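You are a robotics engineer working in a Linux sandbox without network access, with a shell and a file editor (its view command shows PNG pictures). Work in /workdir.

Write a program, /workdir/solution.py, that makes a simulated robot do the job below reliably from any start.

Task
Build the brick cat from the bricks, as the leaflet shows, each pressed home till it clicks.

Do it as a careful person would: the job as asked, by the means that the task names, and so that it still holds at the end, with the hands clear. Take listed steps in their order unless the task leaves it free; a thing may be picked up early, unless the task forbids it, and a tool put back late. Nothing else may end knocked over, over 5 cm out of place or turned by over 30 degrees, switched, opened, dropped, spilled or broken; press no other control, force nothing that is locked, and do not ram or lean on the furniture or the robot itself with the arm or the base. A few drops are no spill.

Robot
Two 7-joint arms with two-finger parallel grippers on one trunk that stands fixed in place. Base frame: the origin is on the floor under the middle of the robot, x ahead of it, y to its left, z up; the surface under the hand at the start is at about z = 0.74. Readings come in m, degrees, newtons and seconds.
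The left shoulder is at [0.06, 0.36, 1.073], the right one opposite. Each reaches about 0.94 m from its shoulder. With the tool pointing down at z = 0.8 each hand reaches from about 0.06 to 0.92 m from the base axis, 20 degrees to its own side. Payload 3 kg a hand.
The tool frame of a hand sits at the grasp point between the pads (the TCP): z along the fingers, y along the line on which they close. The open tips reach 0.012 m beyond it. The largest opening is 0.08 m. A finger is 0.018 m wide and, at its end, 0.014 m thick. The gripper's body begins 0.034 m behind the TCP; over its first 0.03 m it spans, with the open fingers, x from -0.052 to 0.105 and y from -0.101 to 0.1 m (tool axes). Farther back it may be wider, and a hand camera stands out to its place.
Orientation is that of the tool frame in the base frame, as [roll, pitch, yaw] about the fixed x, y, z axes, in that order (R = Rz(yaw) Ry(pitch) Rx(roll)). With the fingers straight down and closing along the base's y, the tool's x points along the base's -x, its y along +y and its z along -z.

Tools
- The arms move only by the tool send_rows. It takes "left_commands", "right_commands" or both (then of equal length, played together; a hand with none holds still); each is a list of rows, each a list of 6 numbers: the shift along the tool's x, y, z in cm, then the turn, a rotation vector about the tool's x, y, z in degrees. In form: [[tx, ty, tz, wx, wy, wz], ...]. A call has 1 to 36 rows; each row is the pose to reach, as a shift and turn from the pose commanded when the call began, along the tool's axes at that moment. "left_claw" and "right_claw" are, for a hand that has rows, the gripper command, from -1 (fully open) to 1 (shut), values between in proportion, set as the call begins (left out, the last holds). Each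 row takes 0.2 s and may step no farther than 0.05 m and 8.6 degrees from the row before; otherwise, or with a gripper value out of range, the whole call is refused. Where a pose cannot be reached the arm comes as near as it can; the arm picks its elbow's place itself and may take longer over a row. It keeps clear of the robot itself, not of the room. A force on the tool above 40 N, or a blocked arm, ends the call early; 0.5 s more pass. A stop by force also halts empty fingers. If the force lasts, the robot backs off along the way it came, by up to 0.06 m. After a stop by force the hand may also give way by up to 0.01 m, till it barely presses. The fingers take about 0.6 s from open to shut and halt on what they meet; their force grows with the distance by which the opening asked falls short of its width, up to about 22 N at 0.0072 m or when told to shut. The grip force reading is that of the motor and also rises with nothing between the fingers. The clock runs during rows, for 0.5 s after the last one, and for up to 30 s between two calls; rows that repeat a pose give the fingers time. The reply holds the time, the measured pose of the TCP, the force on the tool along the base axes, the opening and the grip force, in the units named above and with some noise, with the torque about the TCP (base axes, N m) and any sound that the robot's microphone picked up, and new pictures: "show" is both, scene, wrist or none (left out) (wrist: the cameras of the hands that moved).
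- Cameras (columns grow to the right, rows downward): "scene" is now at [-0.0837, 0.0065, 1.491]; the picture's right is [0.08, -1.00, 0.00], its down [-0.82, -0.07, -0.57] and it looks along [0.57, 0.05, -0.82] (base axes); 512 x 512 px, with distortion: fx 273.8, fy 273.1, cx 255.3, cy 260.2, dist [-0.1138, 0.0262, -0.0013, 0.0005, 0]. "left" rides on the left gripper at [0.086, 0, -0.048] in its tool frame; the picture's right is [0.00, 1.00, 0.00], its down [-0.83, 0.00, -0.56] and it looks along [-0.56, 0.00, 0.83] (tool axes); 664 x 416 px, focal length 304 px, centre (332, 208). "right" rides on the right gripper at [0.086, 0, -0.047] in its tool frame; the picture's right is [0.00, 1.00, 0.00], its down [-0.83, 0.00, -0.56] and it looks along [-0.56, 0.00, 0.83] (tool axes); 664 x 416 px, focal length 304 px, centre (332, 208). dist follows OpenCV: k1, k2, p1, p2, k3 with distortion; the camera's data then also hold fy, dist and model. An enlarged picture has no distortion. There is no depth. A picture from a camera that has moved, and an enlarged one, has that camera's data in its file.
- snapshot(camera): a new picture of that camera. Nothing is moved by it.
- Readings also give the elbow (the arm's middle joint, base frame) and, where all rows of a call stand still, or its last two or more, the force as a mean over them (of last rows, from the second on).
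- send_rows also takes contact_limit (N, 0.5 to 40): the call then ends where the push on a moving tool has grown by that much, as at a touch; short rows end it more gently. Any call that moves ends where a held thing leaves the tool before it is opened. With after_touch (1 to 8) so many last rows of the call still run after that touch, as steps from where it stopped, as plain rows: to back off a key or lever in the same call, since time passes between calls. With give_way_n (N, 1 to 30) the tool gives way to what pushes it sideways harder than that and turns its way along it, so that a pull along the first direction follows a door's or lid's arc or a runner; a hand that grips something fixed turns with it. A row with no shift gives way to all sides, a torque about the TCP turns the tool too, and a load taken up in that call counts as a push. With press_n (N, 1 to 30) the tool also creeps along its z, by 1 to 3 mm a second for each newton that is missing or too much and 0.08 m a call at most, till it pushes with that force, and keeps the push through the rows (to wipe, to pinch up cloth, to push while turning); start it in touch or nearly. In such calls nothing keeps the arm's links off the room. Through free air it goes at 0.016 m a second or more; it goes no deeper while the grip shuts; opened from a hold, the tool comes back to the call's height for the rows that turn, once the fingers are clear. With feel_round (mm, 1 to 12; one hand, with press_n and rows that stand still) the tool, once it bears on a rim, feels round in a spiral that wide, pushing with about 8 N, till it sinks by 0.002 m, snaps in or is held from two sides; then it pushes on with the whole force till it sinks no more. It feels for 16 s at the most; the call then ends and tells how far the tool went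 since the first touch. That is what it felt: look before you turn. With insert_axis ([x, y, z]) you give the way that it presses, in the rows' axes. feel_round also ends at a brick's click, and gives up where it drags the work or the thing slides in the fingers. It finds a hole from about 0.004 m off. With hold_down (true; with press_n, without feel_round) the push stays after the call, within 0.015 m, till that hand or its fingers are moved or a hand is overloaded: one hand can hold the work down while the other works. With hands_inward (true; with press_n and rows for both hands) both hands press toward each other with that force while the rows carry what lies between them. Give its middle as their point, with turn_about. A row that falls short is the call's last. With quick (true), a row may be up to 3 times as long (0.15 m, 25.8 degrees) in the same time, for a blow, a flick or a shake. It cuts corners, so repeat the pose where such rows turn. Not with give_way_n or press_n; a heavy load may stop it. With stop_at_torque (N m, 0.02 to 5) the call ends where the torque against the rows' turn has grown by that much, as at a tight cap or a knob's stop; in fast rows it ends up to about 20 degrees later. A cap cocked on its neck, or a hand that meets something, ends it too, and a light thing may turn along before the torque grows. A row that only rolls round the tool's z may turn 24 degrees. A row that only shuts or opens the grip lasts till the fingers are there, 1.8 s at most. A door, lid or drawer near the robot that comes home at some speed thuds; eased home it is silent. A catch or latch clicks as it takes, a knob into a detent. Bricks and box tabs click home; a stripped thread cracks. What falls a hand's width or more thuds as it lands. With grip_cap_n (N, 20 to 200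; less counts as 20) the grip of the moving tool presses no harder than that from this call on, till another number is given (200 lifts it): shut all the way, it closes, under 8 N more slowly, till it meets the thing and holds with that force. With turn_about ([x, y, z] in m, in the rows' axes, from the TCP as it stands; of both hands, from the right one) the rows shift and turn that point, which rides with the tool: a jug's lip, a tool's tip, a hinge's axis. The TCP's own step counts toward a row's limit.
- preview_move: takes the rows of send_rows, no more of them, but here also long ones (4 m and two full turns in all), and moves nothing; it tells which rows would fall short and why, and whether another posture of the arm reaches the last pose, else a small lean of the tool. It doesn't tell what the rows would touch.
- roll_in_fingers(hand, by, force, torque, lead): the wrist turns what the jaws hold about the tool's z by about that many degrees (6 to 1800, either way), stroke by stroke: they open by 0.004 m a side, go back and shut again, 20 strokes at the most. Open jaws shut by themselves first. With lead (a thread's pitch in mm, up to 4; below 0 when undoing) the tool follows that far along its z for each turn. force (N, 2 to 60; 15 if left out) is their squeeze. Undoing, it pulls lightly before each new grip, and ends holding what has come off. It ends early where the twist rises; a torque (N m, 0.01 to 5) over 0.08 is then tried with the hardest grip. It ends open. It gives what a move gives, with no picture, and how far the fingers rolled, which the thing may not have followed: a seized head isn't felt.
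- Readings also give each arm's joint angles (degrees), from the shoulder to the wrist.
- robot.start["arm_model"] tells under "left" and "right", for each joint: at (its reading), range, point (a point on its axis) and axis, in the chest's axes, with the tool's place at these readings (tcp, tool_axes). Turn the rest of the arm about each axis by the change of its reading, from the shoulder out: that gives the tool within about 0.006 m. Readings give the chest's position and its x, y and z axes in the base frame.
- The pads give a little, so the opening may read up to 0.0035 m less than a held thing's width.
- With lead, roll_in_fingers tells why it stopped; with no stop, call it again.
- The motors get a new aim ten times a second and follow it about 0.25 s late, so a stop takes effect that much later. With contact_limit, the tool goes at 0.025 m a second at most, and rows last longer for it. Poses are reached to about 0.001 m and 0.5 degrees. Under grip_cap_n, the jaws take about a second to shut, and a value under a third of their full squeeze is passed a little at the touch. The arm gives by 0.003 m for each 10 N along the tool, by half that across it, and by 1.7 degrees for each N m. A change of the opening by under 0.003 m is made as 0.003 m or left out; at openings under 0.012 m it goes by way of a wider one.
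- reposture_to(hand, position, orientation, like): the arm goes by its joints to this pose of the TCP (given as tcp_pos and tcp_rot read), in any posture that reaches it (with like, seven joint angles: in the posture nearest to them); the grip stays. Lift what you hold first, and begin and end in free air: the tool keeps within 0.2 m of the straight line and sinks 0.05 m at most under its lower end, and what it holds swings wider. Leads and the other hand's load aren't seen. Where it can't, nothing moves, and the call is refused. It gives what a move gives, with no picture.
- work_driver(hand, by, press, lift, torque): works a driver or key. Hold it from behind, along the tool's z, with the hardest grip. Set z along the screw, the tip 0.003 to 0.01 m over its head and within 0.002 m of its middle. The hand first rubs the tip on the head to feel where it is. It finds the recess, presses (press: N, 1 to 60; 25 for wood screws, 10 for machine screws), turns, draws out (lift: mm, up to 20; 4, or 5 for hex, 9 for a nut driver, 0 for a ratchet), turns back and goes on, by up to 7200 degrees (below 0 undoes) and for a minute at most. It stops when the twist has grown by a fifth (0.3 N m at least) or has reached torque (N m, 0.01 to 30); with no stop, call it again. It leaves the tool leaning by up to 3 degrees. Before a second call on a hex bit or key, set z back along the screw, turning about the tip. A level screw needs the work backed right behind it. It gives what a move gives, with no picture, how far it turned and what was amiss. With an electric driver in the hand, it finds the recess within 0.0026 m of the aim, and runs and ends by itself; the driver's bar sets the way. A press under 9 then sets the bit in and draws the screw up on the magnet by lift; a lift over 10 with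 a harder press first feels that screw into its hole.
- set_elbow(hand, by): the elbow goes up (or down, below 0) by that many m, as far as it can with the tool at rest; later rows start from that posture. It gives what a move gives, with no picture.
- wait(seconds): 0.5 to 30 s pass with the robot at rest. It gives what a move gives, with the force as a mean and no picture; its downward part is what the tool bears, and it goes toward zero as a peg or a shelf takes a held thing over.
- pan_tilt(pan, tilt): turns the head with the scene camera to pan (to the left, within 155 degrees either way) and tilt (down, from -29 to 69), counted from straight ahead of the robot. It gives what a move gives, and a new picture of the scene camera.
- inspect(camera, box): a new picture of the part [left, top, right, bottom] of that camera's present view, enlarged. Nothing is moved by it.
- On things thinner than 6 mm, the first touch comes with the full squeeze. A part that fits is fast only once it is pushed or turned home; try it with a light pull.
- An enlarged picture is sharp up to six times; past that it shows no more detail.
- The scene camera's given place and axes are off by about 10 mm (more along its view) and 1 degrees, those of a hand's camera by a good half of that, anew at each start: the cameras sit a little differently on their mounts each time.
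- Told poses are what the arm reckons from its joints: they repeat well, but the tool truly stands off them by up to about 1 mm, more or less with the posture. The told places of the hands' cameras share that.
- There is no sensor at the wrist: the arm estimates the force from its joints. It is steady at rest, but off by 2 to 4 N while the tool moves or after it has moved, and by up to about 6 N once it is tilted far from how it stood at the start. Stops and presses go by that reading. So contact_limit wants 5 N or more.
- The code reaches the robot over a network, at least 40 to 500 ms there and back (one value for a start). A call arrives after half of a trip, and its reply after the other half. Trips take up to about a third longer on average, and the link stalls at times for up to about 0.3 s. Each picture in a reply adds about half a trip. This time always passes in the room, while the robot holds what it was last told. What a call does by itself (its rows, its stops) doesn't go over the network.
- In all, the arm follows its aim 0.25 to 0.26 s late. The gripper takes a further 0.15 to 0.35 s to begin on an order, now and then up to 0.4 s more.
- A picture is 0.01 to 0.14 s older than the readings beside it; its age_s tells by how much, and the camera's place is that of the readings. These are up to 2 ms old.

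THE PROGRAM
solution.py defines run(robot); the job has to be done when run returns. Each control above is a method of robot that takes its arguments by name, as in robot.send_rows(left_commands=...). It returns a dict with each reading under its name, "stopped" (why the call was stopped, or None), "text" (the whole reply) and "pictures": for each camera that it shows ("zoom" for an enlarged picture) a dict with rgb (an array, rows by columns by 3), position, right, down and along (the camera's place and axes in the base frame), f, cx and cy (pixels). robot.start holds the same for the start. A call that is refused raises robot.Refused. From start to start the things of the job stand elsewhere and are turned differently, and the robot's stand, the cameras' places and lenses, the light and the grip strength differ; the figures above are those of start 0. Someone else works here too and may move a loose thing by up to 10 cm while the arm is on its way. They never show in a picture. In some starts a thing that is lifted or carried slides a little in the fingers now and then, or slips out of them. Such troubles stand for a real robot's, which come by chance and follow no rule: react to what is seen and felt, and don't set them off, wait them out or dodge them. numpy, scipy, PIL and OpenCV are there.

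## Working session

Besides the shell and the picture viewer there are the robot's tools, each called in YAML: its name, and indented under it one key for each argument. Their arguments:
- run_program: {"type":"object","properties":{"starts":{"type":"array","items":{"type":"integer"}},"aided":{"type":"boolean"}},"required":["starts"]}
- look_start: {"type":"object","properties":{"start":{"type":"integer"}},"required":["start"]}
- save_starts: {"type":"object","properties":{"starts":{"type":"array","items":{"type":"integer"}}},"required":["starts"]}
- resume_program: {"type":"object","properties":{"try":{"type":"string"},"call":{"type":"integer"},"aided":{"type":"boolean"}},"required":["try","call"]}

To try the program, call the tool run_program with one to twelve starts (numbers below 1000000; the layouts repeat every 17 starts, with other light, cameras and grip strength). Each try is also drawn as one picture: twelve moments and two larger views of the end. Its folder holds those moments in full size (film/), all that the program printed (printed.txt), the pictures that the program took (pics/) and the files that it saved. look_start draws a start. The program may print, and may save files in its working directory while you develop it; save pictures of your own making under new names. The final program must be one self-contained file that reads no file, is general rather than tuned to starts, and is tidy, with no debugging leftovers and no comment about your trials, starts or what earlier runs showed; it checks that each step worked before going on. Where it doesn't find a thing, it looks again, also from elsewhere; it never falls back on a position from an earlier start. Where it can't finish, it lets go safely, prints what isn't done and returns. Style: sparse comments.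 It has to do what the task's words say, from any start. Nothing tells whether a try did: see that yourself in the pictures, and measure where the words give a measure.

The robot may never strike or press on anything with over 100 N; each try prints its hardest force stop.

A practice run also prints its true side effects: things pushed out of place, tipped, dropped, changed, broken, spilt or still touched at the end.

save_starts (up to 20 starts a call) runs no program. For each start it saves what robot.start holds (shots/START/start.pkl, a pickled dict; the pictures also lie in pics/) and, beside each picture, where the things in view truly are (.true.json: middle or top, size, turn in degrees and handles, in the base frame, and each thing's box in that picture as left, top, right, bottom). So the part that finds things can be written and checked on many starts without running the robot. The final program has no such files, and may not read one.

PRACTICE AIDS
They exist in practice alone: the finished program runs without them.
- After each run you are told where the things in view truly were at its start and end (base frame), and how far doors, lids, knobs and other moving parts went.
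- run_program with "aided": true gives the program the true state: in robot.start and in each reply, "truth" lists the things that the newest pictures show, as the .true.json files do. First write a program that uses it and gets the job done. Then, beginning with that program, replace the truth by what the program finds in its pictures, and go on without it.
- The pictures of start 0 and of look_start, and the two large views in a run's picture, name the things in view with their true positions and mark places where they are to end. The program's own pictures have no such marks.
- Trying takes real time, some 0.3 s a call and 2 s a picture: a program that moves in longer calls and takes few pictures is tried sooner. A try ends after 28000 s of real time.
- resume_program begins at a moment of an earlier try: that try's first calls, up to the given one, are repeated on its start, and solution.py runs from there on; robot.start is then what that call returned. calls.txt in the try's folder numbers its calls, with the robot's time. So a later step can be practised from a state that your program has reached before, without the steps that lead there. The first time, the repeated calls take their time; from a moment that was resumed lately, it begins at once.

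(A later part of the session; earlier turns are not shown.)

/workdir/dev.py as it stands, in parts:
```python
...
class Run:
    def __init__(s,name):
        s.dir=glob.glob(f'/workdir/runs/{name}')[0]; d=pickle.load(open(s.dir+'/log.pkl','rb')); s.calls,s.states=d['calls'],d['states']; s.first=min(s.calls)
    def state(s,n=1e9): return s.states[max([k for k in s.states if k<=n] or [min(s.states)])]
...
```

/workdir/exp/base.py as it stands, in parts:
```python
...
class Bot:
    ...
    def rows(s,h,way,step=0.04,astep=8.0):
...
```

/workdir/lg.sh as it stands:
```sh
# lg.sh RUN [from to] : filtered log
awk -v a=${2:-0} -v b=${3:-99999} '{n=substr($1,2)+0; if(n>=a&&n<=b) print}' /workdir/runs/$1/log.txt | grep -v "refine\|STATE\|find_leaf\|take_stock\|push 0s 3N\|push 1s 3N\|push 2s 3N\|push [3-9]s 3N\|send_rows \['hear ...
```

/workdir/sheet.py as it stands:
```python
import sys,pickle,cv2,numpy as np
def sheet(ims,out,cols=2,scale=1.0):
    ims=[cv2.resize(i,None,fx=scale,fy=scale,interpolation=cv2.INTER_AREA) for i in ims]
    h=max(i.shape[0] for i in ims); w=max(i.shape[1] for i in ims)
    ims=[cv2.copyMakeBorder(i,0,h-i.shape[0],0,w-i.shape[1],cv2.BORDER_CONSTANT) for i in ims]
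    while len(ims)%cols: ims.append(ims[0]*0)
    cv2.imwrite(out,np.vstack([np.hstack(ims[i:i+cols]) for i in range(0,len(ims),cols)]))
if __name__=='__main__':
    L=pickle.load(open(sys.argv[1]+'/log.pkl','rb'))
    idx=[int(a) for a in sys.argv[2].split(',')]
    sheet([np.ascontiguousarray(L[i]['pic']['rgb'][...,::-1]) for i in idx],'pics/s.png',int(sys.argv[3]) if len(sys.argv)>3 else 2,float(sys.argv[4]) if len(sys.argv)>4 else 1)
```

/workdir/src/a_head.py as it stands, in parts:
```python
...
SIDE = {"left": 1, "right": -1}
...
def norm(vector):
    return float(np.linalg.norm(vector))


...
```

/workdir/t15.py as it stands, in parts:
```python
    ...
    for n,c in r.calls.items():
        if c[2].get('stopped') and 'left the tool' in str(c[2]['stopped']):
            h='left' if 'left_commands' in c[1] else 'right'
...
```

View /tmp/a.png

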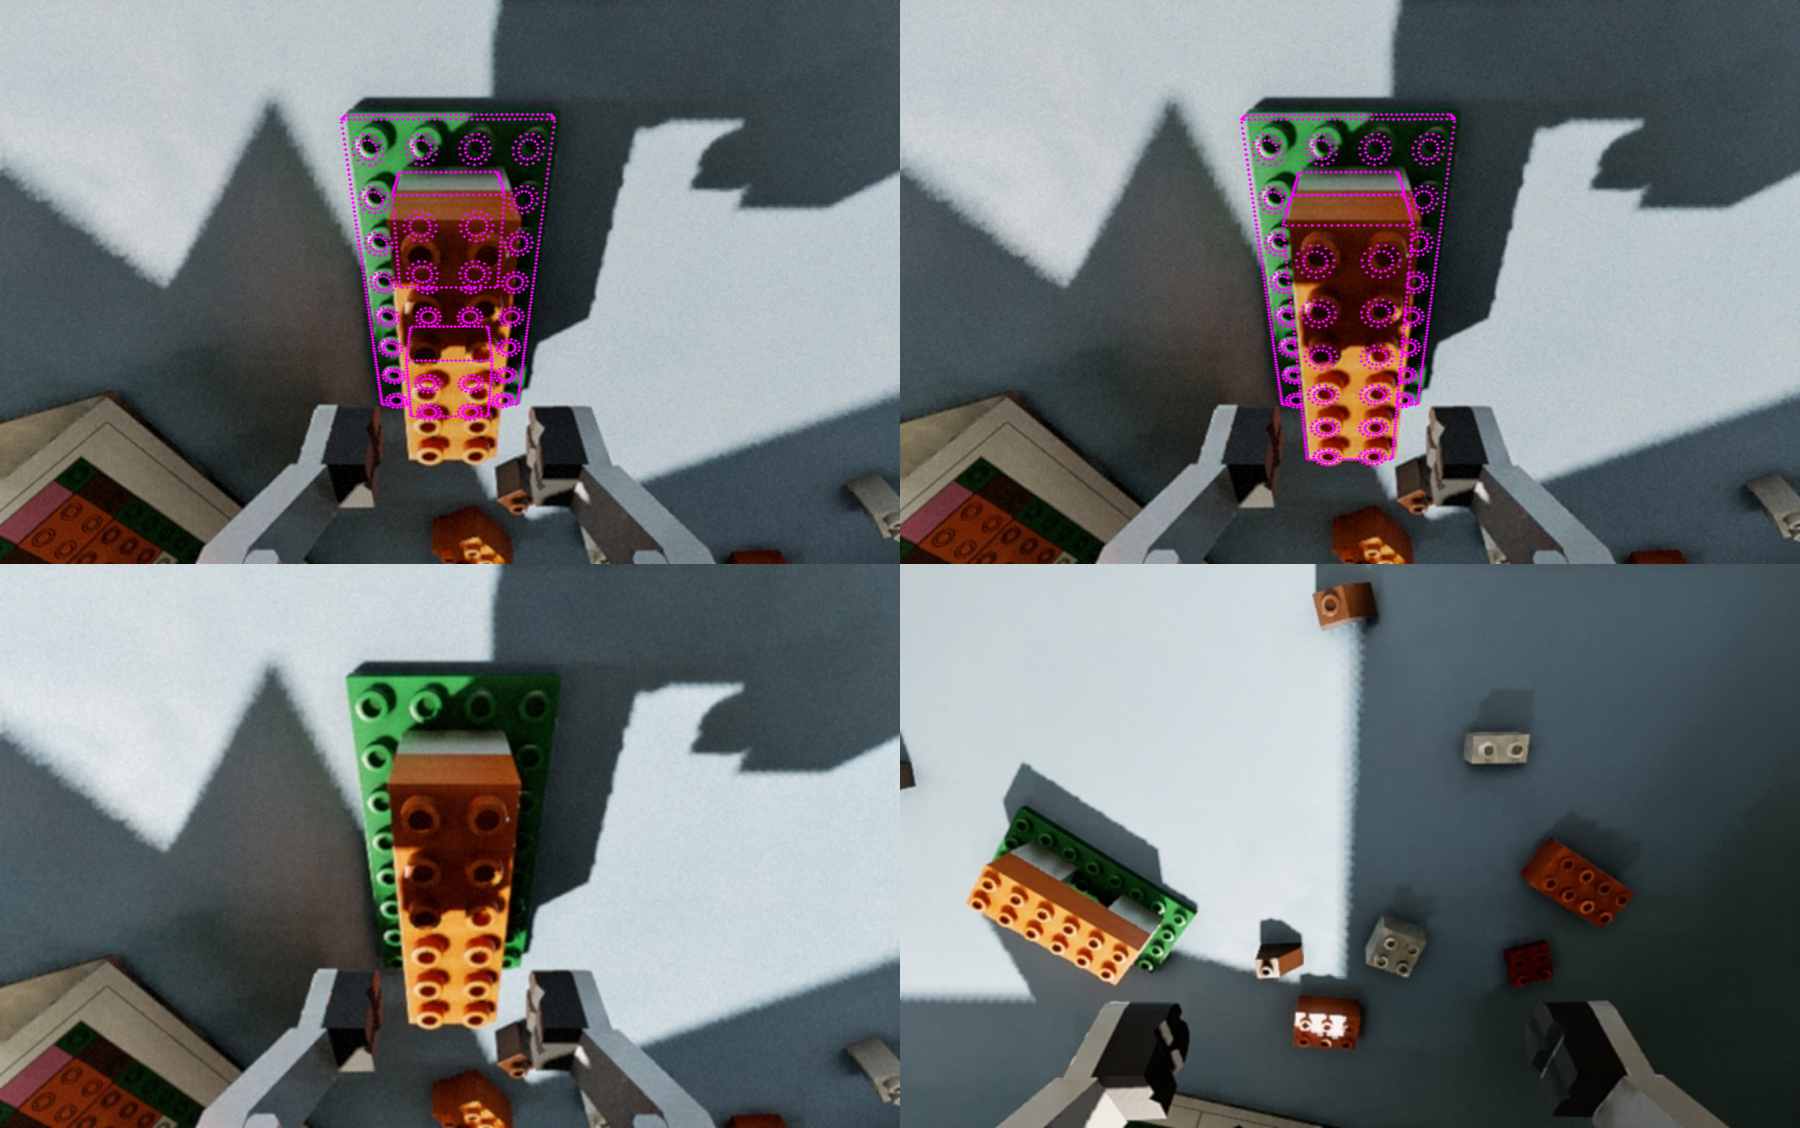

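```bash
cd /workdir && W=400 sh lg.sh 025_start315 0 330 | tail -n 32 | cut -c1-200; grep find_leaf runs/025_start315/log.txt; grep -h find_fallen runs/025_*/log.txt | cut -c1-170 | sed 's/  */ /g'
```

```text
[57] work TROUBLE the orange 2x6 brick is no longer where it was
[61] find_base 6s (702.6,-18.6,740.3|-75.2)
[61] survey 0s red 2x2 plate (703.1,242.6,740.3|85.4) 0.94; white 2x2 brick (791.3,89.6,740.3|25.7) 0.87; white 2x2 brick (810.7,152.9,740.3|64.4) 0.88; brown sloped brick (614.0,98.6,740.3|72.9) 0.90
[61] shift_cat 0s False (702.6,-18.1,740.3|-75.2)
[61] prepare TROUBLE the orange 2x6 brick cannot be reached
[61] work TROUBLE the orange 2x6 brick cannot be reached
[63] find_base 9s (701.9,-18.1,740.3|-75.2)
[63] survey 0s red 2x2 plate (703.1,242.6,740.3|85.4) 0.94; white 2x2 brick (791.3,89.6,740.3|25.7) 0.87; white 2x2 brick (810.7,152.9,740.3|64.4) 0.88; brown sloped brick (614.0,98.6,740.3|72.9) 0.90
[63] shift_cat 0s False (702.1,-17.9,740.3|-75.2)
[63] prepare TROUBLE the orange 2x6 brick cannot be reached
[63] work TROUBLE the orange 2x6 brick cannot be reached
[65] find_base 4s (702.8,-18.6,740.3|-75.2)
[65] survey 0s red 2x2 plate (703.1,242.6,740.3|85.4) 0.94; white 2x2 brick (791.3,89.6,740.3|25.7) 0.87; white 2x2 brick (810.7,152.9,740.3|64.4) 0.88; brown sloped brick (614.0,98.6,740.3|72.9) 0.90
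[65] shift_cat 0s False (702.4,-18.2,740.3|-75.2)
[65] prepare TROUBLE the orange 2x6 brick cannot be reached
[65] work TROUBLE the orange 2x6 brick cannot be reached
[67] find_base 3s (702.1,-18.3,740.3|-75.2)
[67] survey 0s red 2x2 plate (703.1,242.6,740.3|85.4) 0.94; white 2x2 brick (791.3,89.6,740.3|25.7) 0.87; white 2x2 brick (810.7,152.9,740.3|64.4) 0.88; brown sloped brick (614.0,98.6,740.3|72.9) 0.90
[67] shift_cat 0s False (702.2,-18.3,740.3|-75.3)
[67] prepare TROUBLE the orange 2x6 brick cannot be reached
[67] work TROUBLE the orange 2x6 brick cannot be reached
[69] find_base 6s (702.2,-18.5,740.3|-75.2)
[69] survey 0s red 2x2 plate (703.1,242.6,740.3|85.4) 0.94; white 2x2 brick (791.3,89.6,740.3|25.7) 0.87; white 2x2 brick (810.7,152.9,740.3|64.4) 0.88; brown sloped brick (614.0,98.6,740.3|72.9) 0.90
[69] shift_cat 0s False (702.4,-18.3,740.3|-75.2)
[69] prepare TROUBLE the orange 2x6 brick cannot be reached
[69] work TROUBLE the orange 2x6 brick cannot be reached
[71] find_base 7s (702.4,-18.3,740.3|-75.2)
[71] survey 0s red 2x2 plate (703.1,242.6,740.3|85.4) 0.94; white 2x2 brick (791.3,89.6,740.3|25.7) 0.87; white 2x2 brick (810.7,152.9,740.3|64.4) 0.88; brown sloped brick (614.0,98.6,740.3|72.9) 0.90
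[71] shift_cat 0s False (702.3,-18.1,740.3|-75.2)
[71] prepare TROUBLE the orange 2x6 brick cannot be reached
[71] work TROUBLE the orange 2x6 brick cannot be reached
[73] real 572s cpu 97s
[8] find_leaflet 3s (1018.3,39.7,740.0|-86.0) 0.21
[25] find_leaflet 3s (1029.3,46.7,740.3|-86.0) 0.25
[101] find_fallen 42s white 2x2 brick near [ 0.7 -0.01 0.76] views 5 [697.87 -8.51 762.83] up [0. 0. 1.] 0.75
[413] find_fallen 23s brown sloped brick near [ 0.67 -0.02 0.85] views 6 [673.82 -17.66 842.39] up [ 0. -0. 1.] 0.54
[453] find_fallen 0s brown sloped brick near [0.78 0.11 0.76] views 4 None
[465] find_fallen 27s brown sloped brick near [0.77 0.12 0.8 ] views 4 None
[480] find_fallen 16s brown sloped brick near [0.77 0.05 0.81] views 5 None
[534] find_fallen 0s brown sloped brick near [0.78 0.1 0.76] views 4 None
[546] find_fallen 7s brown sloped brick near [0.77 0.05 0.81] views 4 None
[564] find_fallen 23s brown sloped brick near [0.5 0.02 0.75] views 6 None
[635] find_fallen 13s brown sloped brick near [0.76 0.13 0.79] views 4 None
[650] find_fallen 8s brown sloped brick near [0.73 0.07 0.79] views 5 None
[662] find_fallen 0s brown sloped brick near [0.74 0.08 0.76] views 4 None
[739] find_fallen 18s brown sloped brick near [0.69 0.03 0.85] views 5 [692.42 29.34 842.35] up [ 0. -0. 1.] 0.52
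[775] find_fallen 0s brown sloped brick near [0.8 0.16 0.76] views 4 None
[793] find_fallen 21s brown sloped brick near [0.52 0.07 0.75] views 6 None
[805] find_fallen 0s brown sloped brick near [0.78 0.11 0.84] views 4 None
[859] find_fallen 12s brown sloped brick near [0.78 0.12 0.84] views 4 [783.01 120.53 842.09] up [ 0. -0. 1.] 0.48
[951] find_fallen 16s brown sloped brick near [0.72 0.13 0.8 ] views 5 None
[963] find_fallen 8s brown sloped brick near [0.72 0.1 0.79] views 4 None
[978] find_fallen 0s brown sloped brick near [0.73 0.12 0.76] views 5 None
[1054] find_fallen 16s brown sloped brick near [0.71 0.14 0.8 ] views 5 None
[1069] find_fallen 16s brown sloped brick near [0.71 0.14 0.76] views 5 None
[1087] find_fallen 21s brown sloped brick near [0.69 0.06 0.85] views 6 [677.7 58.13 841.75] up [0. 0. 1.] 0.52
[1123] find_fallen 0s brown sloped brick near [0.78 0.18 0.76] views 4 None
[1135] find_fallen 11s brown sloped brick near [0.77 0.12 0.82] views 4 None
[1147] find_fallen 0s brown sloped brick near [0.78 0.13 0.77] views 4 None
[1201] find_fallen 8s brown sloped brick near [0.77 0.13 0.82] views 4 None
[1213] find_fallen 0s brown sloped brick near [0.76 0.15 0.84] views 4 None
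[1225] find_fallen 0s brown sloped brick near [0.78 0.18 0.76] views 4 None
[170] find_fallen 21s white 2x2 brick near [0.72 0.04 0.75] views 5 [713.47 20.56 762.93] up [0. 0. 1.] 0.61
[301] find_fallen 43s red 2x2 plate near [0.76 0.17 0.75] views 4 [758.24 172.39 745.8 ] up [0. 0. 1.] 0.71
[400] find_fallen 34s orange 2x3 brick near [0.74 0.19 0.75] views 5 [738.51 187.2 752.2 ] up [ 0. -0. 1.] 0.75
[145] find_fallen 38s white 2x2 brick near [ 0.7 -0.04 0.76] views 6 [697.41 -43.9 762.77] up [ 0. -0. 1.] 0.65
[380] find_fallen 24s orange 2x4 brick near [ 0.69 -0. 0.84] views 5 [683.26 -0.27 824.92] up [0.31 0.95 0.01] 0.60
[194] find_fallen 32s orange 2x4 brick near [ 0.74 -0.09 0.76] views 4 [742.71 -97.97 759.38] up [0. 0. 1.] 0.42
[251] find_fallen 23s orange 2x4 brick near [ 0.67 -0.27 0.76] views 5 [ 670.8 -275.01 754.22] up [ 0.01 -0. -1. ] 0.86
[288] find_fallen 37s orange 2x4 brick near [ 0.67 -0.28 0.76] views 5 [ 671.44 -278.03 758.67] up [ 0.04 -1. -0. ] 0.65
[327] find_fallen 39s orange 2x4 brick near [ 0.66 -0.27 0.76] views 5 [ 661.07 -268.61 753.3 ] up [0. 0. 1.] 0.74
[487] find_fallen 16s white 1x2 brick near [0.59 0.23 0.76] views 5 [590.96 228.74 753.3 ] up [ 0. -0. 1.] 0.61
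[570] find_fallen 11s pink tile near [ 0.74 -0.12 0.75] views 4 [ 738.68 -116.3 744.8 ] up [0. 0. 1.] 0.74
[605] find_fallen 11s pink tile near [ 0.74 -0.12 0.75] views 4 [ 741.94 -121.47 744.8 ] up [0. 0. 1.] 0.71
[179] find_fallen 36s orange 2x6 brick near [ 0.8 -0.03 0.76] views 3 [796.62 -39.57 755.72] up [-0.99 0.11 -0. ] 0.60
[217] find_fallen 39s orange 2x6 brick near [ 0.62 -0.32 0.76] views 5 [ 619.69 -323.58 756.36] up [-1. 0. -0.] 0.60
[255] find_fallen 49s orange 2x6 brick near [ 0.62 -0.32 0.76] views 5 [ 620.34 -324.91 756.47] up [-1. -0. -0.] 0.62
[293] find_fallen 29s orange 2x6 brick near [ 0.62 -0.32 0.76] views 5 [ 620.58 -325.32 756.7 ] up [-1. 0.01 -0. ] 0.52
[330] find_fallen 59s orange 2x6 brick near [ 0.62 -0.32 0.76] views 5 [ 619.96 -325.23 756.31] up [-1. -0. -0.] 0.59
[367] find_fallen 43s orange 2x6 brick near [ 0.62 -0.32 0.76] views 5 [ 620.1 -324.84 756.34] up [-1. 0.01 -0. ] 0.57
[405] find_fallen 35s orange 2x6 brick near [ 0.62 -0.32 0.76] views 5 [ 620.28 -324.88 756.24] up [-1. -0. -0.] 0.59
[442] find_fallen 32s orange 2x6 brick near [ 0.62 -0.33 0.76] views 5 [ 622.66 -324.81 756.4 ] up [-1. -0.02 -0.01] 0.57
[480] find_fallen 26s orange 2x6 brick near [ 0.62 -0.32 0.76] views 5 [ 620.9 -324.36 756.3 ] up [-1. -0.01 -0. ] 0.59
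[518] find_fallen 40s orange 2x6 brick near [ 0.62 -0.32 0.76] views 5 [ 620.88 -324.08 756.3 ] up [-1. 0.01 -0. ] 0.57
[556] find_fallen 24s orange 2x6 brick near [ 0.62 -0.33 0.76] views 5 [ 621.98 -324.05 756.12] up [-1. 0. -0.] 0.61
[593] find_fallen 24s orange 2x6 brick near [ 0.62 -0.32 0.76] views 5 [ 620.81 -324.2 756.33] up [-1. 0. -0.] 0.60
[631] find_fallen 24s orange 2x6 brick near [ 0.62 -0.32 0.76] views 5 [ 622.02 -324.78 756.55] up [-1. -0. -0.] 0.61
[674] find_fallen 22s orange 2x6 brick near [ 0.62 -0.32 0.76] views 5 [ 620.67 -324.83 756.42] up [-1. 0. -0.] 0.59
[710] find_fallen 25s orange 2x6 brick near [ 0.62 -0.33 0.76] views 5 [ 621.17 -324.02 756.32] up [-1. -0. -0.] 0.61
[747] find_fallen 23s orange 2x6 brick near [ 0.62 -0.32 0.76] views 5 [ 619.71 -323.82 756.24] up [-1. 0. -0.] 0.62
[786] find_fallen 23s orange 2x6 brick near [ 0.62 -0.33 0.76] views 5 [ 617.85 -329.06 756.53] up [-0.97 0.24 -0. ] 0.65
[823] find_fallen 25s orange 2x6 brick near [ 0.62 -0.33 0.76] views 5 [ 620.33 -324.08 756.08] up [-1. -0. -0.01] 0.58
[860] find_fallen 24s orange 2x6 brick near [ 0.62 -0.32 0.76] views 5 [ 620.47 -325.32 756.47] up [-1. 0. -0.01] 0.60
[897] find_fallen 23s orange 2x6 brick near [ 0.62 -0.32 0.76] views 5 [ 620.43 -325.3 756.52] up [-1. -0. -0.] 0.61
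[934] find_fallen 27s orange 2x6 brick near [ 0.62 -0.32 0.76] views 5 [ 620.21 -323.41 756.33] up [-1. 0.02 -0. ] 0.57
[972] find_fallen 25s orange 2x6 brick near [ 0.62 -0.33 0.76] views 5 [ 619.93 -325.02 756.54] up [-1. 0. -0.01] 0.57
[1009] find_fallen 26s orange 2x6 brick near [ 0.62 -0.32 0.76] views 5 [ 620.23 -324.77 756.33] up [-1. 0. -0.] 0.59
[1046] find_fallen 27s orange 2x6 brick near [ 0.62 -0.33 0.76] views 5 [ 622.98 -325.11 756.34] up [-1. 0. -0.] 0.58
[1084] find_fallen 24s orange 2x6 brick near [ 0.62 -0.33 0.76] views 5 [ 620.54 -325.98 756.21] up [-1. -0.01 -0. ] 0.61
[1121] find_fallen 23s orange 2x6 brick near [ 0.62 -0.33 0.76] views 5 [ 621.22 -323.87 756.5 ] up [-1. -0. -0.01] 0.58
[1158] find_fallen 23s orange 2x6 brick near [ 0.62 -0.32 0.76] views 5 [ 620.32 -324.91 756.45] up [-1. -0. -0.] 0.59
[1196] find_fallen 25s orange 2x6 brick near [ 0.62 -0.33 0.76] views 5 [ 621.17 -324.06 756.49] up [-1. -0. -0.] 0.59
[1233] find_fallen 26s orange 2x6 brick near [ 0.62 -0.32 0.76] views 5 [ 620.73 -324.61 756.28] up [-1. -0. -0.] 0.59
[1276] find_fallen 24s orange 2x6 brick near [ 0.62 -0.33 0.76] views 5 [ 620.26 -324.03 756.33] up [-1. -0. -0.] 0.61
[1313] find_fallen 24s orange 2x6 brick near [ 0.62 -0.33 0.76] views 5 [ 620.14 -325.21 756.29] up [-1. 0. -0.01] 0.57
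[1351] find_fallen 25s orange 2x6 brick near [ 0.62 -0.32 0.76] views 5 [ 621.91 -325.05 756.54] up [-1. 0. -0.] 0.60
[1388] find_fallen 24s orange 2x6 brick near [ 0.62 -0.32 0.76] views 5 [ 620.5 -324.64 756.43] up [-1. 0. -0.] 0.58
[1426] find_fallen 24s orange 2x6 brick near [ 0.62 -0.33 0.76] views 5 [ 621.16 -324.57 756.26] up [-1. -0.01 -0. ] 0.60
[1464] find_fallen 25s orange 2x6 brick near [ 0.62 -0.33 0.76] views 5 [ 620.77 -324.05 756.49] up [-1. -0. -0.] 0.61
[1502] find_fallen 24s orange 2x6 brick near [ 0.64 -0.34 0.76] views 5 [ 644.52 -327.17 752.03] up [ 0. -0. 1.] 0.81
[1606] find_fallen 16s red 2x2 plate near [0.7 0.07 0.75] views 6 [699.44 68.16 749.53] up [0.02 0.16 0.99] 0.60
[1666] find_fallen 16s red 2x2 plate near [0.64 0.17 0.75] views 6 [643.74 172.4 745.63] up [0. 0. 1.] 0.63
[1709] find_fallen 15s red 2x2 plate near [0.66 0.12 0.75] views 6 [655.86 117.89 745.63] up [0. 0. 1.] 0.61
[1777] find_fallen 14s brown 1x2 brick near [ 0.57 -0.09 0.75] views 6 [565.85 -85.54 752.03] up [0. 0. 1.] 0.70
[192] find_fallen 33s red 2x2 plate near [ 0.69 -0.03 0.81] views 5 [694.21 -30.9 813.94] up [ 0. -0. 1.] 0.64
[271] find_fallen 28s brown 1x2 brick near [ 0.69 -0. 0.82] views 5 [692.5 -6.85 820.47] up [0. 0. 1.] 0.63
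[211] find_fallen 25s orange 2x6 brick near [ 0.73 -0. 0.78] views 5 None
[230] find_fallen 38s orange 2x6 brick near [ 0.5 -0.09 0.76] views 6 [ 498.45 -105.95 766.5 ] up [ 0.94 -0. 0.33] 0.46
[304] find_fallen 31s orange 2x6 brick near [ 0.73 -0. 0.78] views 5 None
[323] find_fallen 32s orange 2x6 brick near [ 0.5 -0.09 0.76] views 6 [498.96 -94.64 762.96] up [-0.94 0. -0.33] 0.46
[395] find_fallen 24s orange 2x6 brick near [ 0.73 -0. 0.78] views 5 None
[414] find_fallen 24s orange 2x6 brick near [ 0.5 -0.09 0.76] views 6 [489.36 -95.85 791.46] up [0.94 0. 0.33] 0.36
[487] find_fallen 22s orange 2x6 brick near [ 0.73 -0. 0.78] views 5 None
[506] find_fallen 24s orange 2x6 brick near [0.49 0.08 0.76] views 6 [497.78 73.31 766.3 ] up [ 0.93 -0.01 0.36] 0.36
[582] find_fallen 23s orange 2x6 brick near [ 0.73 -0. 0.78] views 5 None
[601] find_fallen 22s orange 2x6 brick near [0.49 0.08 0.76] views 6 [499.44 78.84 762.23] up [ 0.93 -0.01 0.36] 0.34
[675] find_fallen 26s orange 2x6 brick near [ 0.73 -0. 0.78] views 5 None
[694] find_fallen 24s orange 2x6 brick near [ 0.5 -0.09 0.76] views 6 [498.9 -93.97 763.89] up [-0.94 -0. -0.33] 0.38
[771] find_fallen 25s orange 2x6 brick near [ 0.73 -0. 0.78] views 5 None
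[790] find_fallen 25s orange 2x6 brick near [ 0.5 -0.09 0.76] views 6 [497.57 -93.38 766.96] up [ 0.95 -0. 0.33] 0.33
[130] find_fallen 19s white 2x2 brick near [ 0.65 -0.09 0.75] views 6 [652.31 -90.88 752.75] up [0. 0. 1.] 0.70
[293] find_fallen 21s red 2x2 plate near [0.74 0.17 0.75] views 4 [742.56 169.48 746.35] up [0. 0. 1.] 0.68
[379] find_fallen 35s orange 2x3 brick near [0.7 0.09 0.76] views 6 [695.51 87.96 752.75] up [ 0. -0. 1.] 0.73
[542] find_fallen 36s brown sloped brick near [0.61 0.03 0.75] views 6 [607.81 26.86 752.75] up [ 0. -0. 1.] 0.65
[160] find_fallen 0s white 2x2 brick near [ 0.88 -0. 0.75] views 1 None
[181] find_fallen 0s white 2x2 brick near [0.66 0.13 0.75] views 6 None
[201] find_fallen 22s white 2x2 brick near [ 0.62 -0.02 0.75] views 6 None
[263] find_fallen 56s white 2x2 brick near [0.71 0.03 0.76] views 5 [709.13 29.81 762.59] up [ 0. -0. 1.] 0.72
[544] find_fallen 21s brown sloped brick near [0.73 0.12 0.75] views 5 [738.94 124.47 752.06] up [0. 0. 1.] 0.44
[300] find_fallen 17s brown 1x2 brick near [0.75 0.01 0.75] views 5 [748.55 6.71 747.88] up [-0.69 0.72 0. ] 0.55
[339] find_fallen 45s brown 1x2 brick near [0.61 0.27 0.75] views 5 [610.1 269.03 747.9 ] up [-0.49 0.87 -0.01] 0.62
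[376] find_fallen 20s brown 1x2 brick near [0.63 0.28 0.75] views 5 [628.36 280.32 751.95] up [0. 0. 1.] 0.65
[501] find_fallen 11s pink tile near [ 0.67 -0.14 0.75] views 5 [ 673.67 -139.52 743.45] up [0. 0. 1.] 0.75
[538] find_fallen 14s pink tile near [ 0.67 -0.14 0.75] views 5 [ 673.52 -139.31 743.45] up [0. 0. 1.] 0.73
[233] find_fallen 24s red 2x2 plate near [0.72 0.07 0.75] views 5 [715.4 67.78 746.05] up [ 0. -0. 1.] 0.60
[327] find_fallen 44s orange 2x3 brick near [0.74 0.22 0.75] views 5 [737.02 222.28 752.45] up [0. 0. 1.] 0.68
[438] find_fallen 16s pink tile near [ 0.68 -0.08 0.75] views 6 [678.07 -81.09 743.95] up [0. 0. 1.] 0.63
[484] find_fallen 19s pink tile near [ 0.68 -0.08 0.75] views 6 [678.01 -81.19 743.95] up [ 0. -0. 1.] 0.67
```

```bash
cd /workdir && for r in runs/025_*; do echo $r $(tail -n 1 $r/log.txt); done; grep -n "stopped" runs/025_start314/log.txt | cut -c1-250
```

```text
runs/025_start306 [1240] real 4123s cpu 685s
runs/025_start307 [529] real 2190s cpu 263s
runs/025_start308 [431] real 1754s cpu 227s
runs/025_start309 [685] real 2737s cpu 341s
runs/025_start310 [1926] real 6709s cpu 1198s
runs/025_start311 [433] real 1575s cpu 153s
runs/025_start312 [795] real 4517s cpu 1435s
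runs/025_start313 [578] real 2327s cpu 245s
runs/025_start314 [580] real 2398s cpu 357s
runs/025_start315 [73] real 572s cpu 97s
runs/025_start316 [619] real 2353s cpu 279s
runs/025_start317 [554] real 2257s cpu 222s
47:[72] send_rows ["stopped in row 7 (right hand): the force on the tool changed by as much as was asked; the commanded pose now lies on the row's line, as far along as the tool got"]
53:[85] send_rows ["stopped in row 11 (left hand): the force on the tool changed by as much as was asked; the commanded pose now lies on the row's line, as far along as the tool got"]
59:[97] send_rows ["stopped in row 10 (left hand): the force on the tool changed by as much as was asked; the commanded pose now lies on the row's line, as far along as the tool got"]
64:[105] send_rows ["stopped in row 10 (left hand): the force on the tool changed by as much as was asked; the commanded pose now lies on the row's line, as far along as the tool got"]
67:[111] send_rows ['stopped in row 1 (left hand): the force on the tool passed its limit at 40 N (the readings are from after the stop); the commanded pose is now the measured one']
373:[355] send_rows ["stopped in row 10 (left hand): the force on the tool changed by as much as was asked; the commanded pose now lies on the row's line, as far along as the tool got"]
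481:[464] send_rows ["stopped in row 13 (right hand): the force on the tool changed by as much as was asked; the commanded pose now lies on the row's line, as far along as the tool got"]
625:[554] send_rows ["stopped in row 10 (left hand): the force on the tool changed by as much as was asked; the commanded pose now lies on the row's line, as far along as the tool got"]
```

```bash
cd /workdir && W=200 sh lg.sh 025_start314 60 270 | grep -v "find_base\|hover\|watch_held\|sight" | cut -c1-190
```

```text
[61] survey 0s orange 2x4 brick (706.2,277.2,740.4|99.6) 0.92; orange 2x3 brick (860.8,237.3,740.4|88.7) 0.89; white 2x2 brick (641.2,58.4,740.4|12.8) 0.96; white 1x2 brick (649.0,315.9,740.
[69] pick 31s right orange 2x6 brick (848.3,-76.8,740.4|77.6) grip [-12. 0. 20.95] [13.05 -10.13 76.63] op 0.0313 held [-5.63 -0. 22.72]
[72] send_rows ["stopped in row 7 (right hand): the force on the tool changed by as much as was asked; the commanded pose now lies on the row's line, as far along as the tool got"]
[74] set_down 14s (657.6,-211.0,760.9|-102.4)
[74] survey 0s orange 2x4 brick (706.2,277.2,740.4|99.6) 0.92; orange 2x3 brick (863.8,240.2,740.4|87.9) 0.89; white 2x2 brick (641.2,58.4,740.4|12.8) 0.96; white 1x2 brick (649.0,315.9,740.
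[82] pick 32s left orange 2x3 brick (860.5,235.7,740.4|88.4) grip [0. 0. 16.92] [-0.41 -14.99 -1.57] op 0.0469 held [5.01 -0. 16.09]
[85] send_rows ["stopped in row 11 (left hand): the force on the tool changed by as much as was asked; the commanded pose now lies on the row's line, as far along as the tool got"]
[87] set_down 16s (760.5,359.7,757.2|147.9)
[87] survey 0s orange 2x4 brick (706.2,277.2,740.4|99.6) 0.92; white 2x2 brick (641.2,58.4,740.4|12.8) 0.96; white 1x2 brick (649.0,315.9,740.4|73.9) 0.83; brown sloped brick (652.0,139.1,74
[94] pick 21s left brown sloped brick (737.1,171.4,740.4|96.3) grip [-5. 0. 15.] [0. -0. -83.68] op 0.015 held [4.98 -0. 14.84]
[97] send_rows ["stopped in row 10 (left hand): the force on the tool changed by as much as was asked; the commanded pose now lies on the row's line, as far along as the tool got"]
[99] set_down 14s (758.0,195.4,755.2|66.4)
[99] survey 0s orange 2x4 brick (706.2,277.2,740.4|99.6) 0.92; white 2x2 brick (641.2,58.4,740.4|12.8) 0.96; white 1x2 brick (649.0,315.9,740.4|73.9) 0.83; brown sloped brick (650.7,134.7,74
[101] watch_base 0s (755.4,-1.7,740.4|-82.6) [0. 0.]
[105] send_rows ["stopped in row 10 (left hand): the force on the tool changed by as much as was asked; the commanded pose now lies on the row's line, as far along as the tool got"]
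[108] pick 19s left green base plate (755.6,-1.9,740.4|-82.6) grip [0. 0. 13.] [0. 0. -82.63] op 0.0624 held [-0.55 -0. 12.61]
[111] send_rows ['stopped in row 1 (left hand): the force on the tool passed its limit at 40 N (the readings are from after the stop); the commanded pose is now the measured one']
[113] watch_base 0s (722.4,20.0,740.4|-82.6) [0. -0.]
[113] shift_cat 30s True (722.4,20.0,740.4|-82.6)
[120] pick 15s left white 2x2 brick (639.6,58.0,740.4|13.4) grip [0. 0. 20.] [0. -0. 13.43] op 0.0308 held [0.62 -0. 20.53]
[123] watch_base 0s (722.6,19.9,740.8|-82.7) [0.01 0. ]
[128] push 3s 6N [0.6 -0.4 2.56] F [-0.3 1.1 7.1] 
[129] push 4s 14N [0.5 -0.4 -0.24] F [-0.6 1.3 14.7] click
[133] watch_base 0s (720.7,20.8,740.6|-82.3) [0. -0.]
[133] is_on 1s True 0.77
[140] pick 20s left white 2x2 brick (659.6,-97.0,740.4|33.8) grip [0. 0. 20.] [0. -0. -146.23] op 0.0308 held [0.41 0. 19.33]
[142] DROP white 2x2 brick [0.72 0.06 0.8 ]
[143] add_next TROUBLE the white 2x2 brick slipped out of the fingers
[143] work TROUBLE the white 2x2 brick slipped out of the fingers
[160] find_fallen 0s white 2x2 brick near [0.88 -0. 0.75] views 1 None
[181] find_fallen 0s white 2x2 brick near [0.66 0.13 0.75] views 6 None
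[201] find_fallen 22s white 2x2 brick near [0.62 -0.02 0.75] views 6 None
[263] find_fallen 56s white 2x2 brick near [0.71 0.03 0.76] views 5 [709.13 29.81 762.59] up [0. -0. 1.] 0.72
[263] survey 621s orange 2x4 brick (707.3,277.7,740.4|99.5) 0.92; white 1x2 brick (650.4,315.0,740.4|73.4) 0.83; brown sloped brick (649.6,135.4,740.4|121.4) 0.72; red 2x2 plate (805.2,297.8
[270] pick 35s left white 2x2 brick (709.2,29.7,750.9|-167.7) grip [0. 0. 20.] [0. -0. -77.65] op 0.0308 held [0.15 -0. 21.01]
```

```bash
cd /workdir && cat > t21.py <<'EOF'
from dev import *
r=Run(sys.argv[1]); 
for n in range(int(sys.argv[2]),int(sys.argv[3])+1):
    name,kw,rep=r.calls[n]
    if name!='send_rows': print(n,name,kw.get('camera','')); continue
    h='left' if 'left_commands' in kw else 'right'; rows=np.array(kw[h+'_commands'])
    print(n,h,len(rows),rows[-1].round(2),{k:(round(v,2) if isinstance(v,float) else v) for k,v in kw.items() if 'commands' not in k and k!='insert_axis'},'->',(np.array(rep[h+'_tcp_pos'])*1e3).round(1),np.array(rep[h+'_tcp_rot']),'F',np.array(rep[h+'_wrist_force']),'op',rep[h+'_opening'],(rep['stopped'] or '')[:60],rep.get('heard',''), np.array(rep[h+'_joint angles']).round(0) if len(sys.argv)>4 else '')
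EOF
python t21.py 025_start314 100 114
```

```text
100 left 8 [-18.09   7.82  -4.36   0.03  -0.1  -30.88] {'left_claw': -0.84} -> [756.5  -1.1 838.2] [180.    0.1  97.4] F [0.  0.1 0.7] op 0.0738   
101 snapshot left
102 left 3 [-0.04 -0.12  5.38  0.    0.1  -0.02] {} -> [756.3  -1.3 784.5] [-180.     0.2   97.3] F [-0.8  0.9  1.5] op 0.0738   
103 snapshot left
104 left 7 [-0.04 -0.08  2.71  0.    0.2  -0.07] {'contact_limit': 8} -> [755.7  -2.3 757.4] [180.   -0.3  97.3] F [-0.3  1.   1.3] op 0.0738   
105 left 12 [ 0.04 -0.01  0.85  0.   -0.3  -0.07] {'contact_limit': 5} -> [755.6  -2.2 752.7] [180.   -0.3  97.3] F [ 0.4 -0.3  2.2] op 0.0738 stopped in row 10 (left hand): the force on the tool changed  
106 left 7 [ 0.03  0.   -0.08  0.   -0.3  -0.07] {} -> [755.6  -1.3 752.9] [180.    0.2  97.3] F [ 0.8 -0.1  0.8] op 0.0738   
107 left 3 [0. 0. 0. 0. 0. 0.] {'left_claw': 1.0} -> [755.6  -1.3 753. ] [180.    0.2  97.3] F [ 0.8 -0.1  0.9] op 0.0624   
108 left 2 [-0.   0.  -0.3  0.   0.  -0. ] {} -> [755.3  -1.2 756. ] [180.    0.2  97.3] F [0.6 0.  0. ] op 0.0624   
109 left 11 [ 2.61 -2.98  0.09  0.   -0.    0.12] {'contact_limit': 8} -> [722.7  20.6 755.1] [180.    0.2  97.3] F [1.6 0.  0.7] op 0.0624   
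110 left 7 [ 0.   0.   0.4  0.   0.  -0. ] {'contact_limit': 5} -> [722.8  20.6 752.5] [180.    0.2  97.3] F [0.4 0.1 3.5] op 0.0624   
111 left 3 [0. 0. 0. 0. 0. 0.] {'left_claw': -0.74} -> [722.7  20.6 752.2] [179.9   0.1  97.3] F [ 0.8 -0.9  0.9] op 0.0724 stopped in row 1 (left hand): the force on the tool passed i  
112 left 4 [ 0. -0. -4.  0.  0.  0.] {} -> [722.8  20.7 792.3] [179.9   0.2  97.3] F [ 0.2 -0.8  0.1] op 0.0724   
113 snapshot left
114 left 15 [  4.76  -7.6   -5.34  -0.09   0.23 -95.53] {'left_claw': -0.04} -> [641.3  58.1 845.7] [ 179.9   -0.1 -167.2] F [-0.2  0.4  0.7] op 0.0415   
```

```bash
cd /workdir && W=230 sh lg.sh 025_start310 150 300 | grep -v "find_base\|hover\|watch_held\|sight\|survey" ; W=230 sh lg.sh 025_start310 1455 1520 | grep -v "find_base\|hover\|watch_held\|sight\|survey"; python t21.py 025_start310 218 236 j
```

```text
[151] DROP orange 2x6 brick [0.7 -0.01 0.82]
[152] add_next TROUBLE the orange 2x6 brick slipped out of the fingers
[152] work TROUBLE the orange 2x6 brick slipped out of the fingers
[179] find_fallen 36s orange 2x6 brick near [0.8 -0.03 0.76] views 3 [796.62 -39.57 755.72] up [-0.99 0.11 -0. ] 0.60
[179] plan_turn 2s right cost 25.2 w 23 pick [20.87 -2.31 83.69] put [0.62 -0.32 0.78] [0. -0. 90.] up [-0.36 -0.93 -0. ]
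[187] pick 30s right orange 2x6 brick (808.2,-40.7,755.7|83.5) grip [0.02 -8.04 11.7 ] [20.87 -2.37 83.51] op 0.0229 held [2.8 -11.7 7.8]
[190] send_rows ["stopped in row 9 (right hand): the force on the tool changed by as much as was asked; the commanded pose now lies on the row's line, as far along as the tool got"]
[192] set_down 20s (620.0,-325.0,779.5|-90.0)
[217] find_fallen 39s orange 2x6 brick near [0.62 -0.32 0.76] views 5 [619.69 -323.58 756.36] up [-1. 0. -0.] 0.60
[217] plan_turn 1s right cost 23.5 w 23 pick [0. 0. -90.19] put [0.62 -0.32 0.76] [0. -0. -90.] up [0. -1. -0.]
[225] pick 34s right orange 2x6 brick (631.2,-323.9,756.4|89.8) grip [-0. 0. 11.7] [0. 0. -90.21] op 0.0229 held [-0.01 11.7 0.74]
[228] send_rows ["stopped in row 8 (right hand): the force on the tool changed by as much as was asked; the commanded pose now lies on the row's line, as far along as the tool got"]
[230] set_down 12s (620.0,-325.0,756.1|90.0)
[255] find_fallen 49s orange 2x6 brick near [0.62 -0.32 0.76] views 5 [620.34 -324.91 756.47] up [-1. -0. -0.] 0.62
[255] plan_turn 1s right cost 23.5 w 23 pick [-0. -0. -89.74] put [0.62 -0.32 0.76] [0. -0. -90.] up [-0. 1. -0.]
[263] pick 37s right orange 2x6 brick (632.1,-325.1,756.5|-89.7) grip [-0. 0. 11.7] [-0. -0. -89.71] op 0.0229 held [-0.14 11.7 0.73]
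[266] send_rows ["stopped in row 10 (right hand): the force on the tool changed by as much as was asked; the commanded pose now lies on the row's line, as far along as the tool got"]
[268] set_down 11s (620.0,-325.0,756.1|90.0)
[293] find_fallen 29s orange 2x6 brick near [0.62 -0.32 0.76] views 5 [620.58 -325.32 756.7 ] up [-1. 0.01 -0. ] 0.52
[293] plan_turn 1s right cost 23.5 w 23 pick [0. 0. -90.35] put [0.62 -0.32 0.76] [0. -0. -90.] up [0. 1. -0.]
[300] pick 40s right orange 2x6 brick (632.4,-325.8,756.7|-90.4) grip [-0. -0. 11.7] [0. 0. -90.36] op 0.0229 held [-0.54 11.7 -0.1 ]
[1464] find_fallen 25s orange 2x6 brick near [0.62 -0.33 0.76] views 5 [620.77 -324.05 756.49] up [-1. -0. -0.] 0.61
[1464] plan_turn 1s right cost 23.5 w 23 pick [0. -0. -89.73] put [0.62 -0.32 0.76] [0. -0. -90.] up [0. -1. -0.]
[1472] pick 37s right orange 2x6 brick (632.6,-324.4,756.5|90.4) grip [-0. -0. 11.7] [0. -0. -89.65] op 0.0229 held [-0.49 11.7 -0.59]
[1475] send_rows ["stopped in row 9 (right hand): the force on the tool changed by as much as was asked; the commanded pose now lies on the row's line, as far along as the tool got"]
[1477] set_down 12s (620.0,-325.0,756.1|90.0)
[1502] find_fallen 24s orange 2x6 brick near [0.64 -0.34 0.76] views 5 [644.52 -327.17 752.03] up [0. -0. 1.] 0.81
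[1509] pick 42s right orange 2x6 brick (644.2,-327.3,740.3|-91.6) grip [0. 0. 15.] [0. -0. 88.37] op 0.0313 held [0. 0. 15.07]
[1512] watch_base 0s (700.0,-13.2,740.7|-98.2) [0. 0.]
[1517] push 5s 6N [0.91 0.35 3.06] F [-0.8 -1.5 7.6] 
[1518] push 6s 25N [0.91 0.15 -4.74] F [1.3 -0.4 21.7] click
218 right 14 [-2.44 -1.26  2.78  7.79  7.29 89.99] {'right_claw': 0.06} -> [ 619.4 -323.4  841.8] [179.9   0.1  89.5] F [1.2 1.6 0.5] op 0.0371   [-25.  26.  28. 124. -22.  34. 110.]
219 snapshot right
220 inspect right
221 right 3 [-0.02  0.    5.44  0.1   0.1  -0.28] {} -> [ 619.2 -323.9  787. ] [-179.9    0.    90. ] F [-0.1  0.7 -0.1] op 0.0371   [-16.  32.  18. 123. -21.  28. 108.]
222 snapshot right
223 right 8 [-0.    0.04  3.06 -0.1   0.    0.21] {'contact_limit': 8} -> [ 619.5 -323.9  757.1] [-180.    0.   90.] F [ 0.3 -0.3 -0.7] op 0.0371   [ -8.  35.  10. 122. -15.  24. 104.]
224 right 3 [0. 0. 0. 0. 0. 0.] {'right_claw': 1.0} -> [ 619.5 -323.9  757.1] [180.    0.   89.4] F [ 0.  -0.5 -1.2] op 0.0229   [ -8.  35.  10. 122. -15.  24. 105.]
225 right 4 [ 0.  0. -2.  0. -0.  0.] {} -> [ 619.6 -323.8  776.6] [-179.9    0.    89.5] F [-0.1 -0.6 -2. ] op 0.0229   [ -9.  33.  11. 123. -14.  26. 104.]
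226 right 3 [-0.12  0.04 -1.45 -0.1  -0.   -0.5 ] {} -> [ 619.8 -324.9  791. ] [179.6   0.   90.3] F [ 1.2 -0.5 -0.4] op 0.0229   [ -9.  30.  12. 124. -14.  26. 103.]
227 right 7 [-0.01 -0.    2.89  0.4  -0.    0.3 ] {'contact_limit': 6} -> [ 620.4 -325.5  762.5] [-179.9    0.1   90. ] F [ 0.2  0.3 -1.5] op 0.0229   [ -8.  35.  10. 122. -14.  24. 104.]
228 right 11 [ 0.05 -0.04  0.94 -0.1   0.1  -0.  ] {'contact_limit': 5} -> [ 620.2 -325.3  757. ] [-179.8    0.    90. ] F [ 0.4 -0.9  0.7] op 0.0229 stopped in row 8 (right hand): the force on the tool changed  [ -8.  35.  10. 122. -14.  24. 104.]
229 right 3 [0. 0. 0. 0. 0. 0.] {'right_claw': 0.27} -> [ 620.2 -325.3  757. ] [-179.8    0.    90. ] F [ 0.4 -1.1  0.4] op 0.029   [ -8.  35.  10. 122. -14.  24. 104.]
230 right 4 [ 0.  0. -4. -0. -0. -0.] {} -> [ 619.7 -325.1  796.9] [-179.9    0.    90. ] F [ 0.1  0.4 -0.4] op 0.029   [ -9.  30.  12. 124. -12.  28. 102.]
231 right 15 [  0.48   3.64  -6.68  15.62  15.62 -89.01] {'right_claw': -1.0} -> [ 656.6 -320.7  863.8] [ 180.  -20. -180.] F [ 0.1  0.8 -0.4] op 0.08   [-21.  38.  28.  98. -16.  69.  14.]
232 snapshot right
233 right 12 [  3.22  -1.43   0.96  12.21 -17.44 -69.25] {'right_claw': -1.0} -> [ 623.3 -334.3  866. ] [ 180.     0.1 -110.2] F [ 0.6 -0.4 -1.1] op 0.08   [-39.  28.  42. 123. -29.  39. -47.]
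234 snapshot right
235 right 20 [ -2.41  -0.03   0.02   0.12   0.04 139.8 ] {'right_claw': -1.0} -> [ 631.6 -312.1  865.1] [-180.    -0.1  110.2] F [ 0.4 -1.  -0.7] op 0.08   [-13.  23.  18. 122. -11.  36.  82.]
236 snapshot right
```

```bash
cd /workdir && cat > t22.py <<'EOF'
from dev import *
for d in sorted(glob.glob('runs/02[0345]_*')):
    if not os.path.exists(d+'/log.pkl'): continue
    r=Run(d[5:]); out=[]
    for n,(name,kw,rep) in r.calls.items():
        if rep.get('stopped') and 'left the tool' in rep['stopped']:
            h='left' if 'left_commands' in kw else 'right'; st=r.state(n); p=np.array(rep[h+'_tcp_pos'])
            m=max(k for k in r.calls if k<n and r.calls[k][1].get(h+'_claw')==1.0); p0=np.array(r.calls[m][2][h+'_tcp_pos'])
            held=st['held'][list(SIDE).index(h)]
            out.append(f"  [{n}] {held and held[0]} calls since grip {n-m} t {rep['time_s']-r.calls[m][2]['time_s']:.1f} {rep['stopped'][:18]} of {len(kw[h+'_commands'])} z {p[2]:.3f} from pick {norm(p-p0)*1e3:.0f} to cat {norm(p[:2]-st['base'][:2,3])*1e3:.0f} done {st['done']}")
    if out: print(d); print('\n'.join(out))
EOF
python t22.py
```

```text
runs/020_start103
  [151] white 2x2 brick calls since grip 2 t 2.7 stopped in row 4 ( of 7 z 0.803 from pick 93 to cat 90 done 1
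runs/023_start207
  [292] orange 2x3 brick calls since grip 2 t 4.0 stopped in row 7 ( of 11 z 0.866 from pick 150 to cat 48 done 7
runs/023_start213
  [61] orange 2x6 brick calls since grip 2 t 3.2 stopped in row 6 ( of 10 z 0.794 from pick 135 to cat 155 done 0
runs/025_start307
  [278] red 2x2 plate calls since grip 2 t 3.9 stopped in row 8 ( of 16 z 0.853 from pick 162 to cat 188 done 5
runs/025_start309
  [296] orange 2x4 brick calls since grip 2 t 4.8 stopped in row 11  of 11 z 0.796 from pick 34 to cat 241 done 3
  [455] white 1x2 brick calls since grip 2 t 3.3 stopped in row 5 ( of 16 z 0.881 from pick 119 to cat 263 done 8
  [579] pink tile calls since grip 1 t 1.5 stopped in row 4 ( of 4 z 0.774 from pick 20 to cat 122 done 10
runs/025_start310
  [756] orange 2x6 brick calls since grip 2 t 2.7 stopped in row 3 ( of 3 z 0.791 from pick 35 to cat 322 done 2
  [1676] red 2x2 plate calls since grip 2 t 3.7 stopped in row 7 ( of 12 z 0.852 from pick 143 to cat 93 done 5
  [1740] brown 1x2 brick calls since grip 2 t 2.6 stopped in row 3 ( of 13 z 0.857 from pick 97 to cat 147 done 6
runs/025_start311
  [159] red 2x2 plate calls since grip 2 t 5.2 stopped in row 15  of 15 z 0.852 from pick 351 to cat 4 done 5
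runs/025_start313
  [270] red 2x2 plate calls since grip 2 t 4.4 stopped in row 9 ( of 16 z 0.852 from pick 196 to cat 145 done 5
  [509] brown sloped brick calls since grip 2 t 5.9 stopped in row 17  of 24 z 0.907 from pick 185 to cat 71 done 12
runs/025_start317
  [299] orange 2x3 brick calls since grip 2 t 4.1 stopped in row 10  of 18 z 0.868 from pick 208 to cat 191 done 7
```

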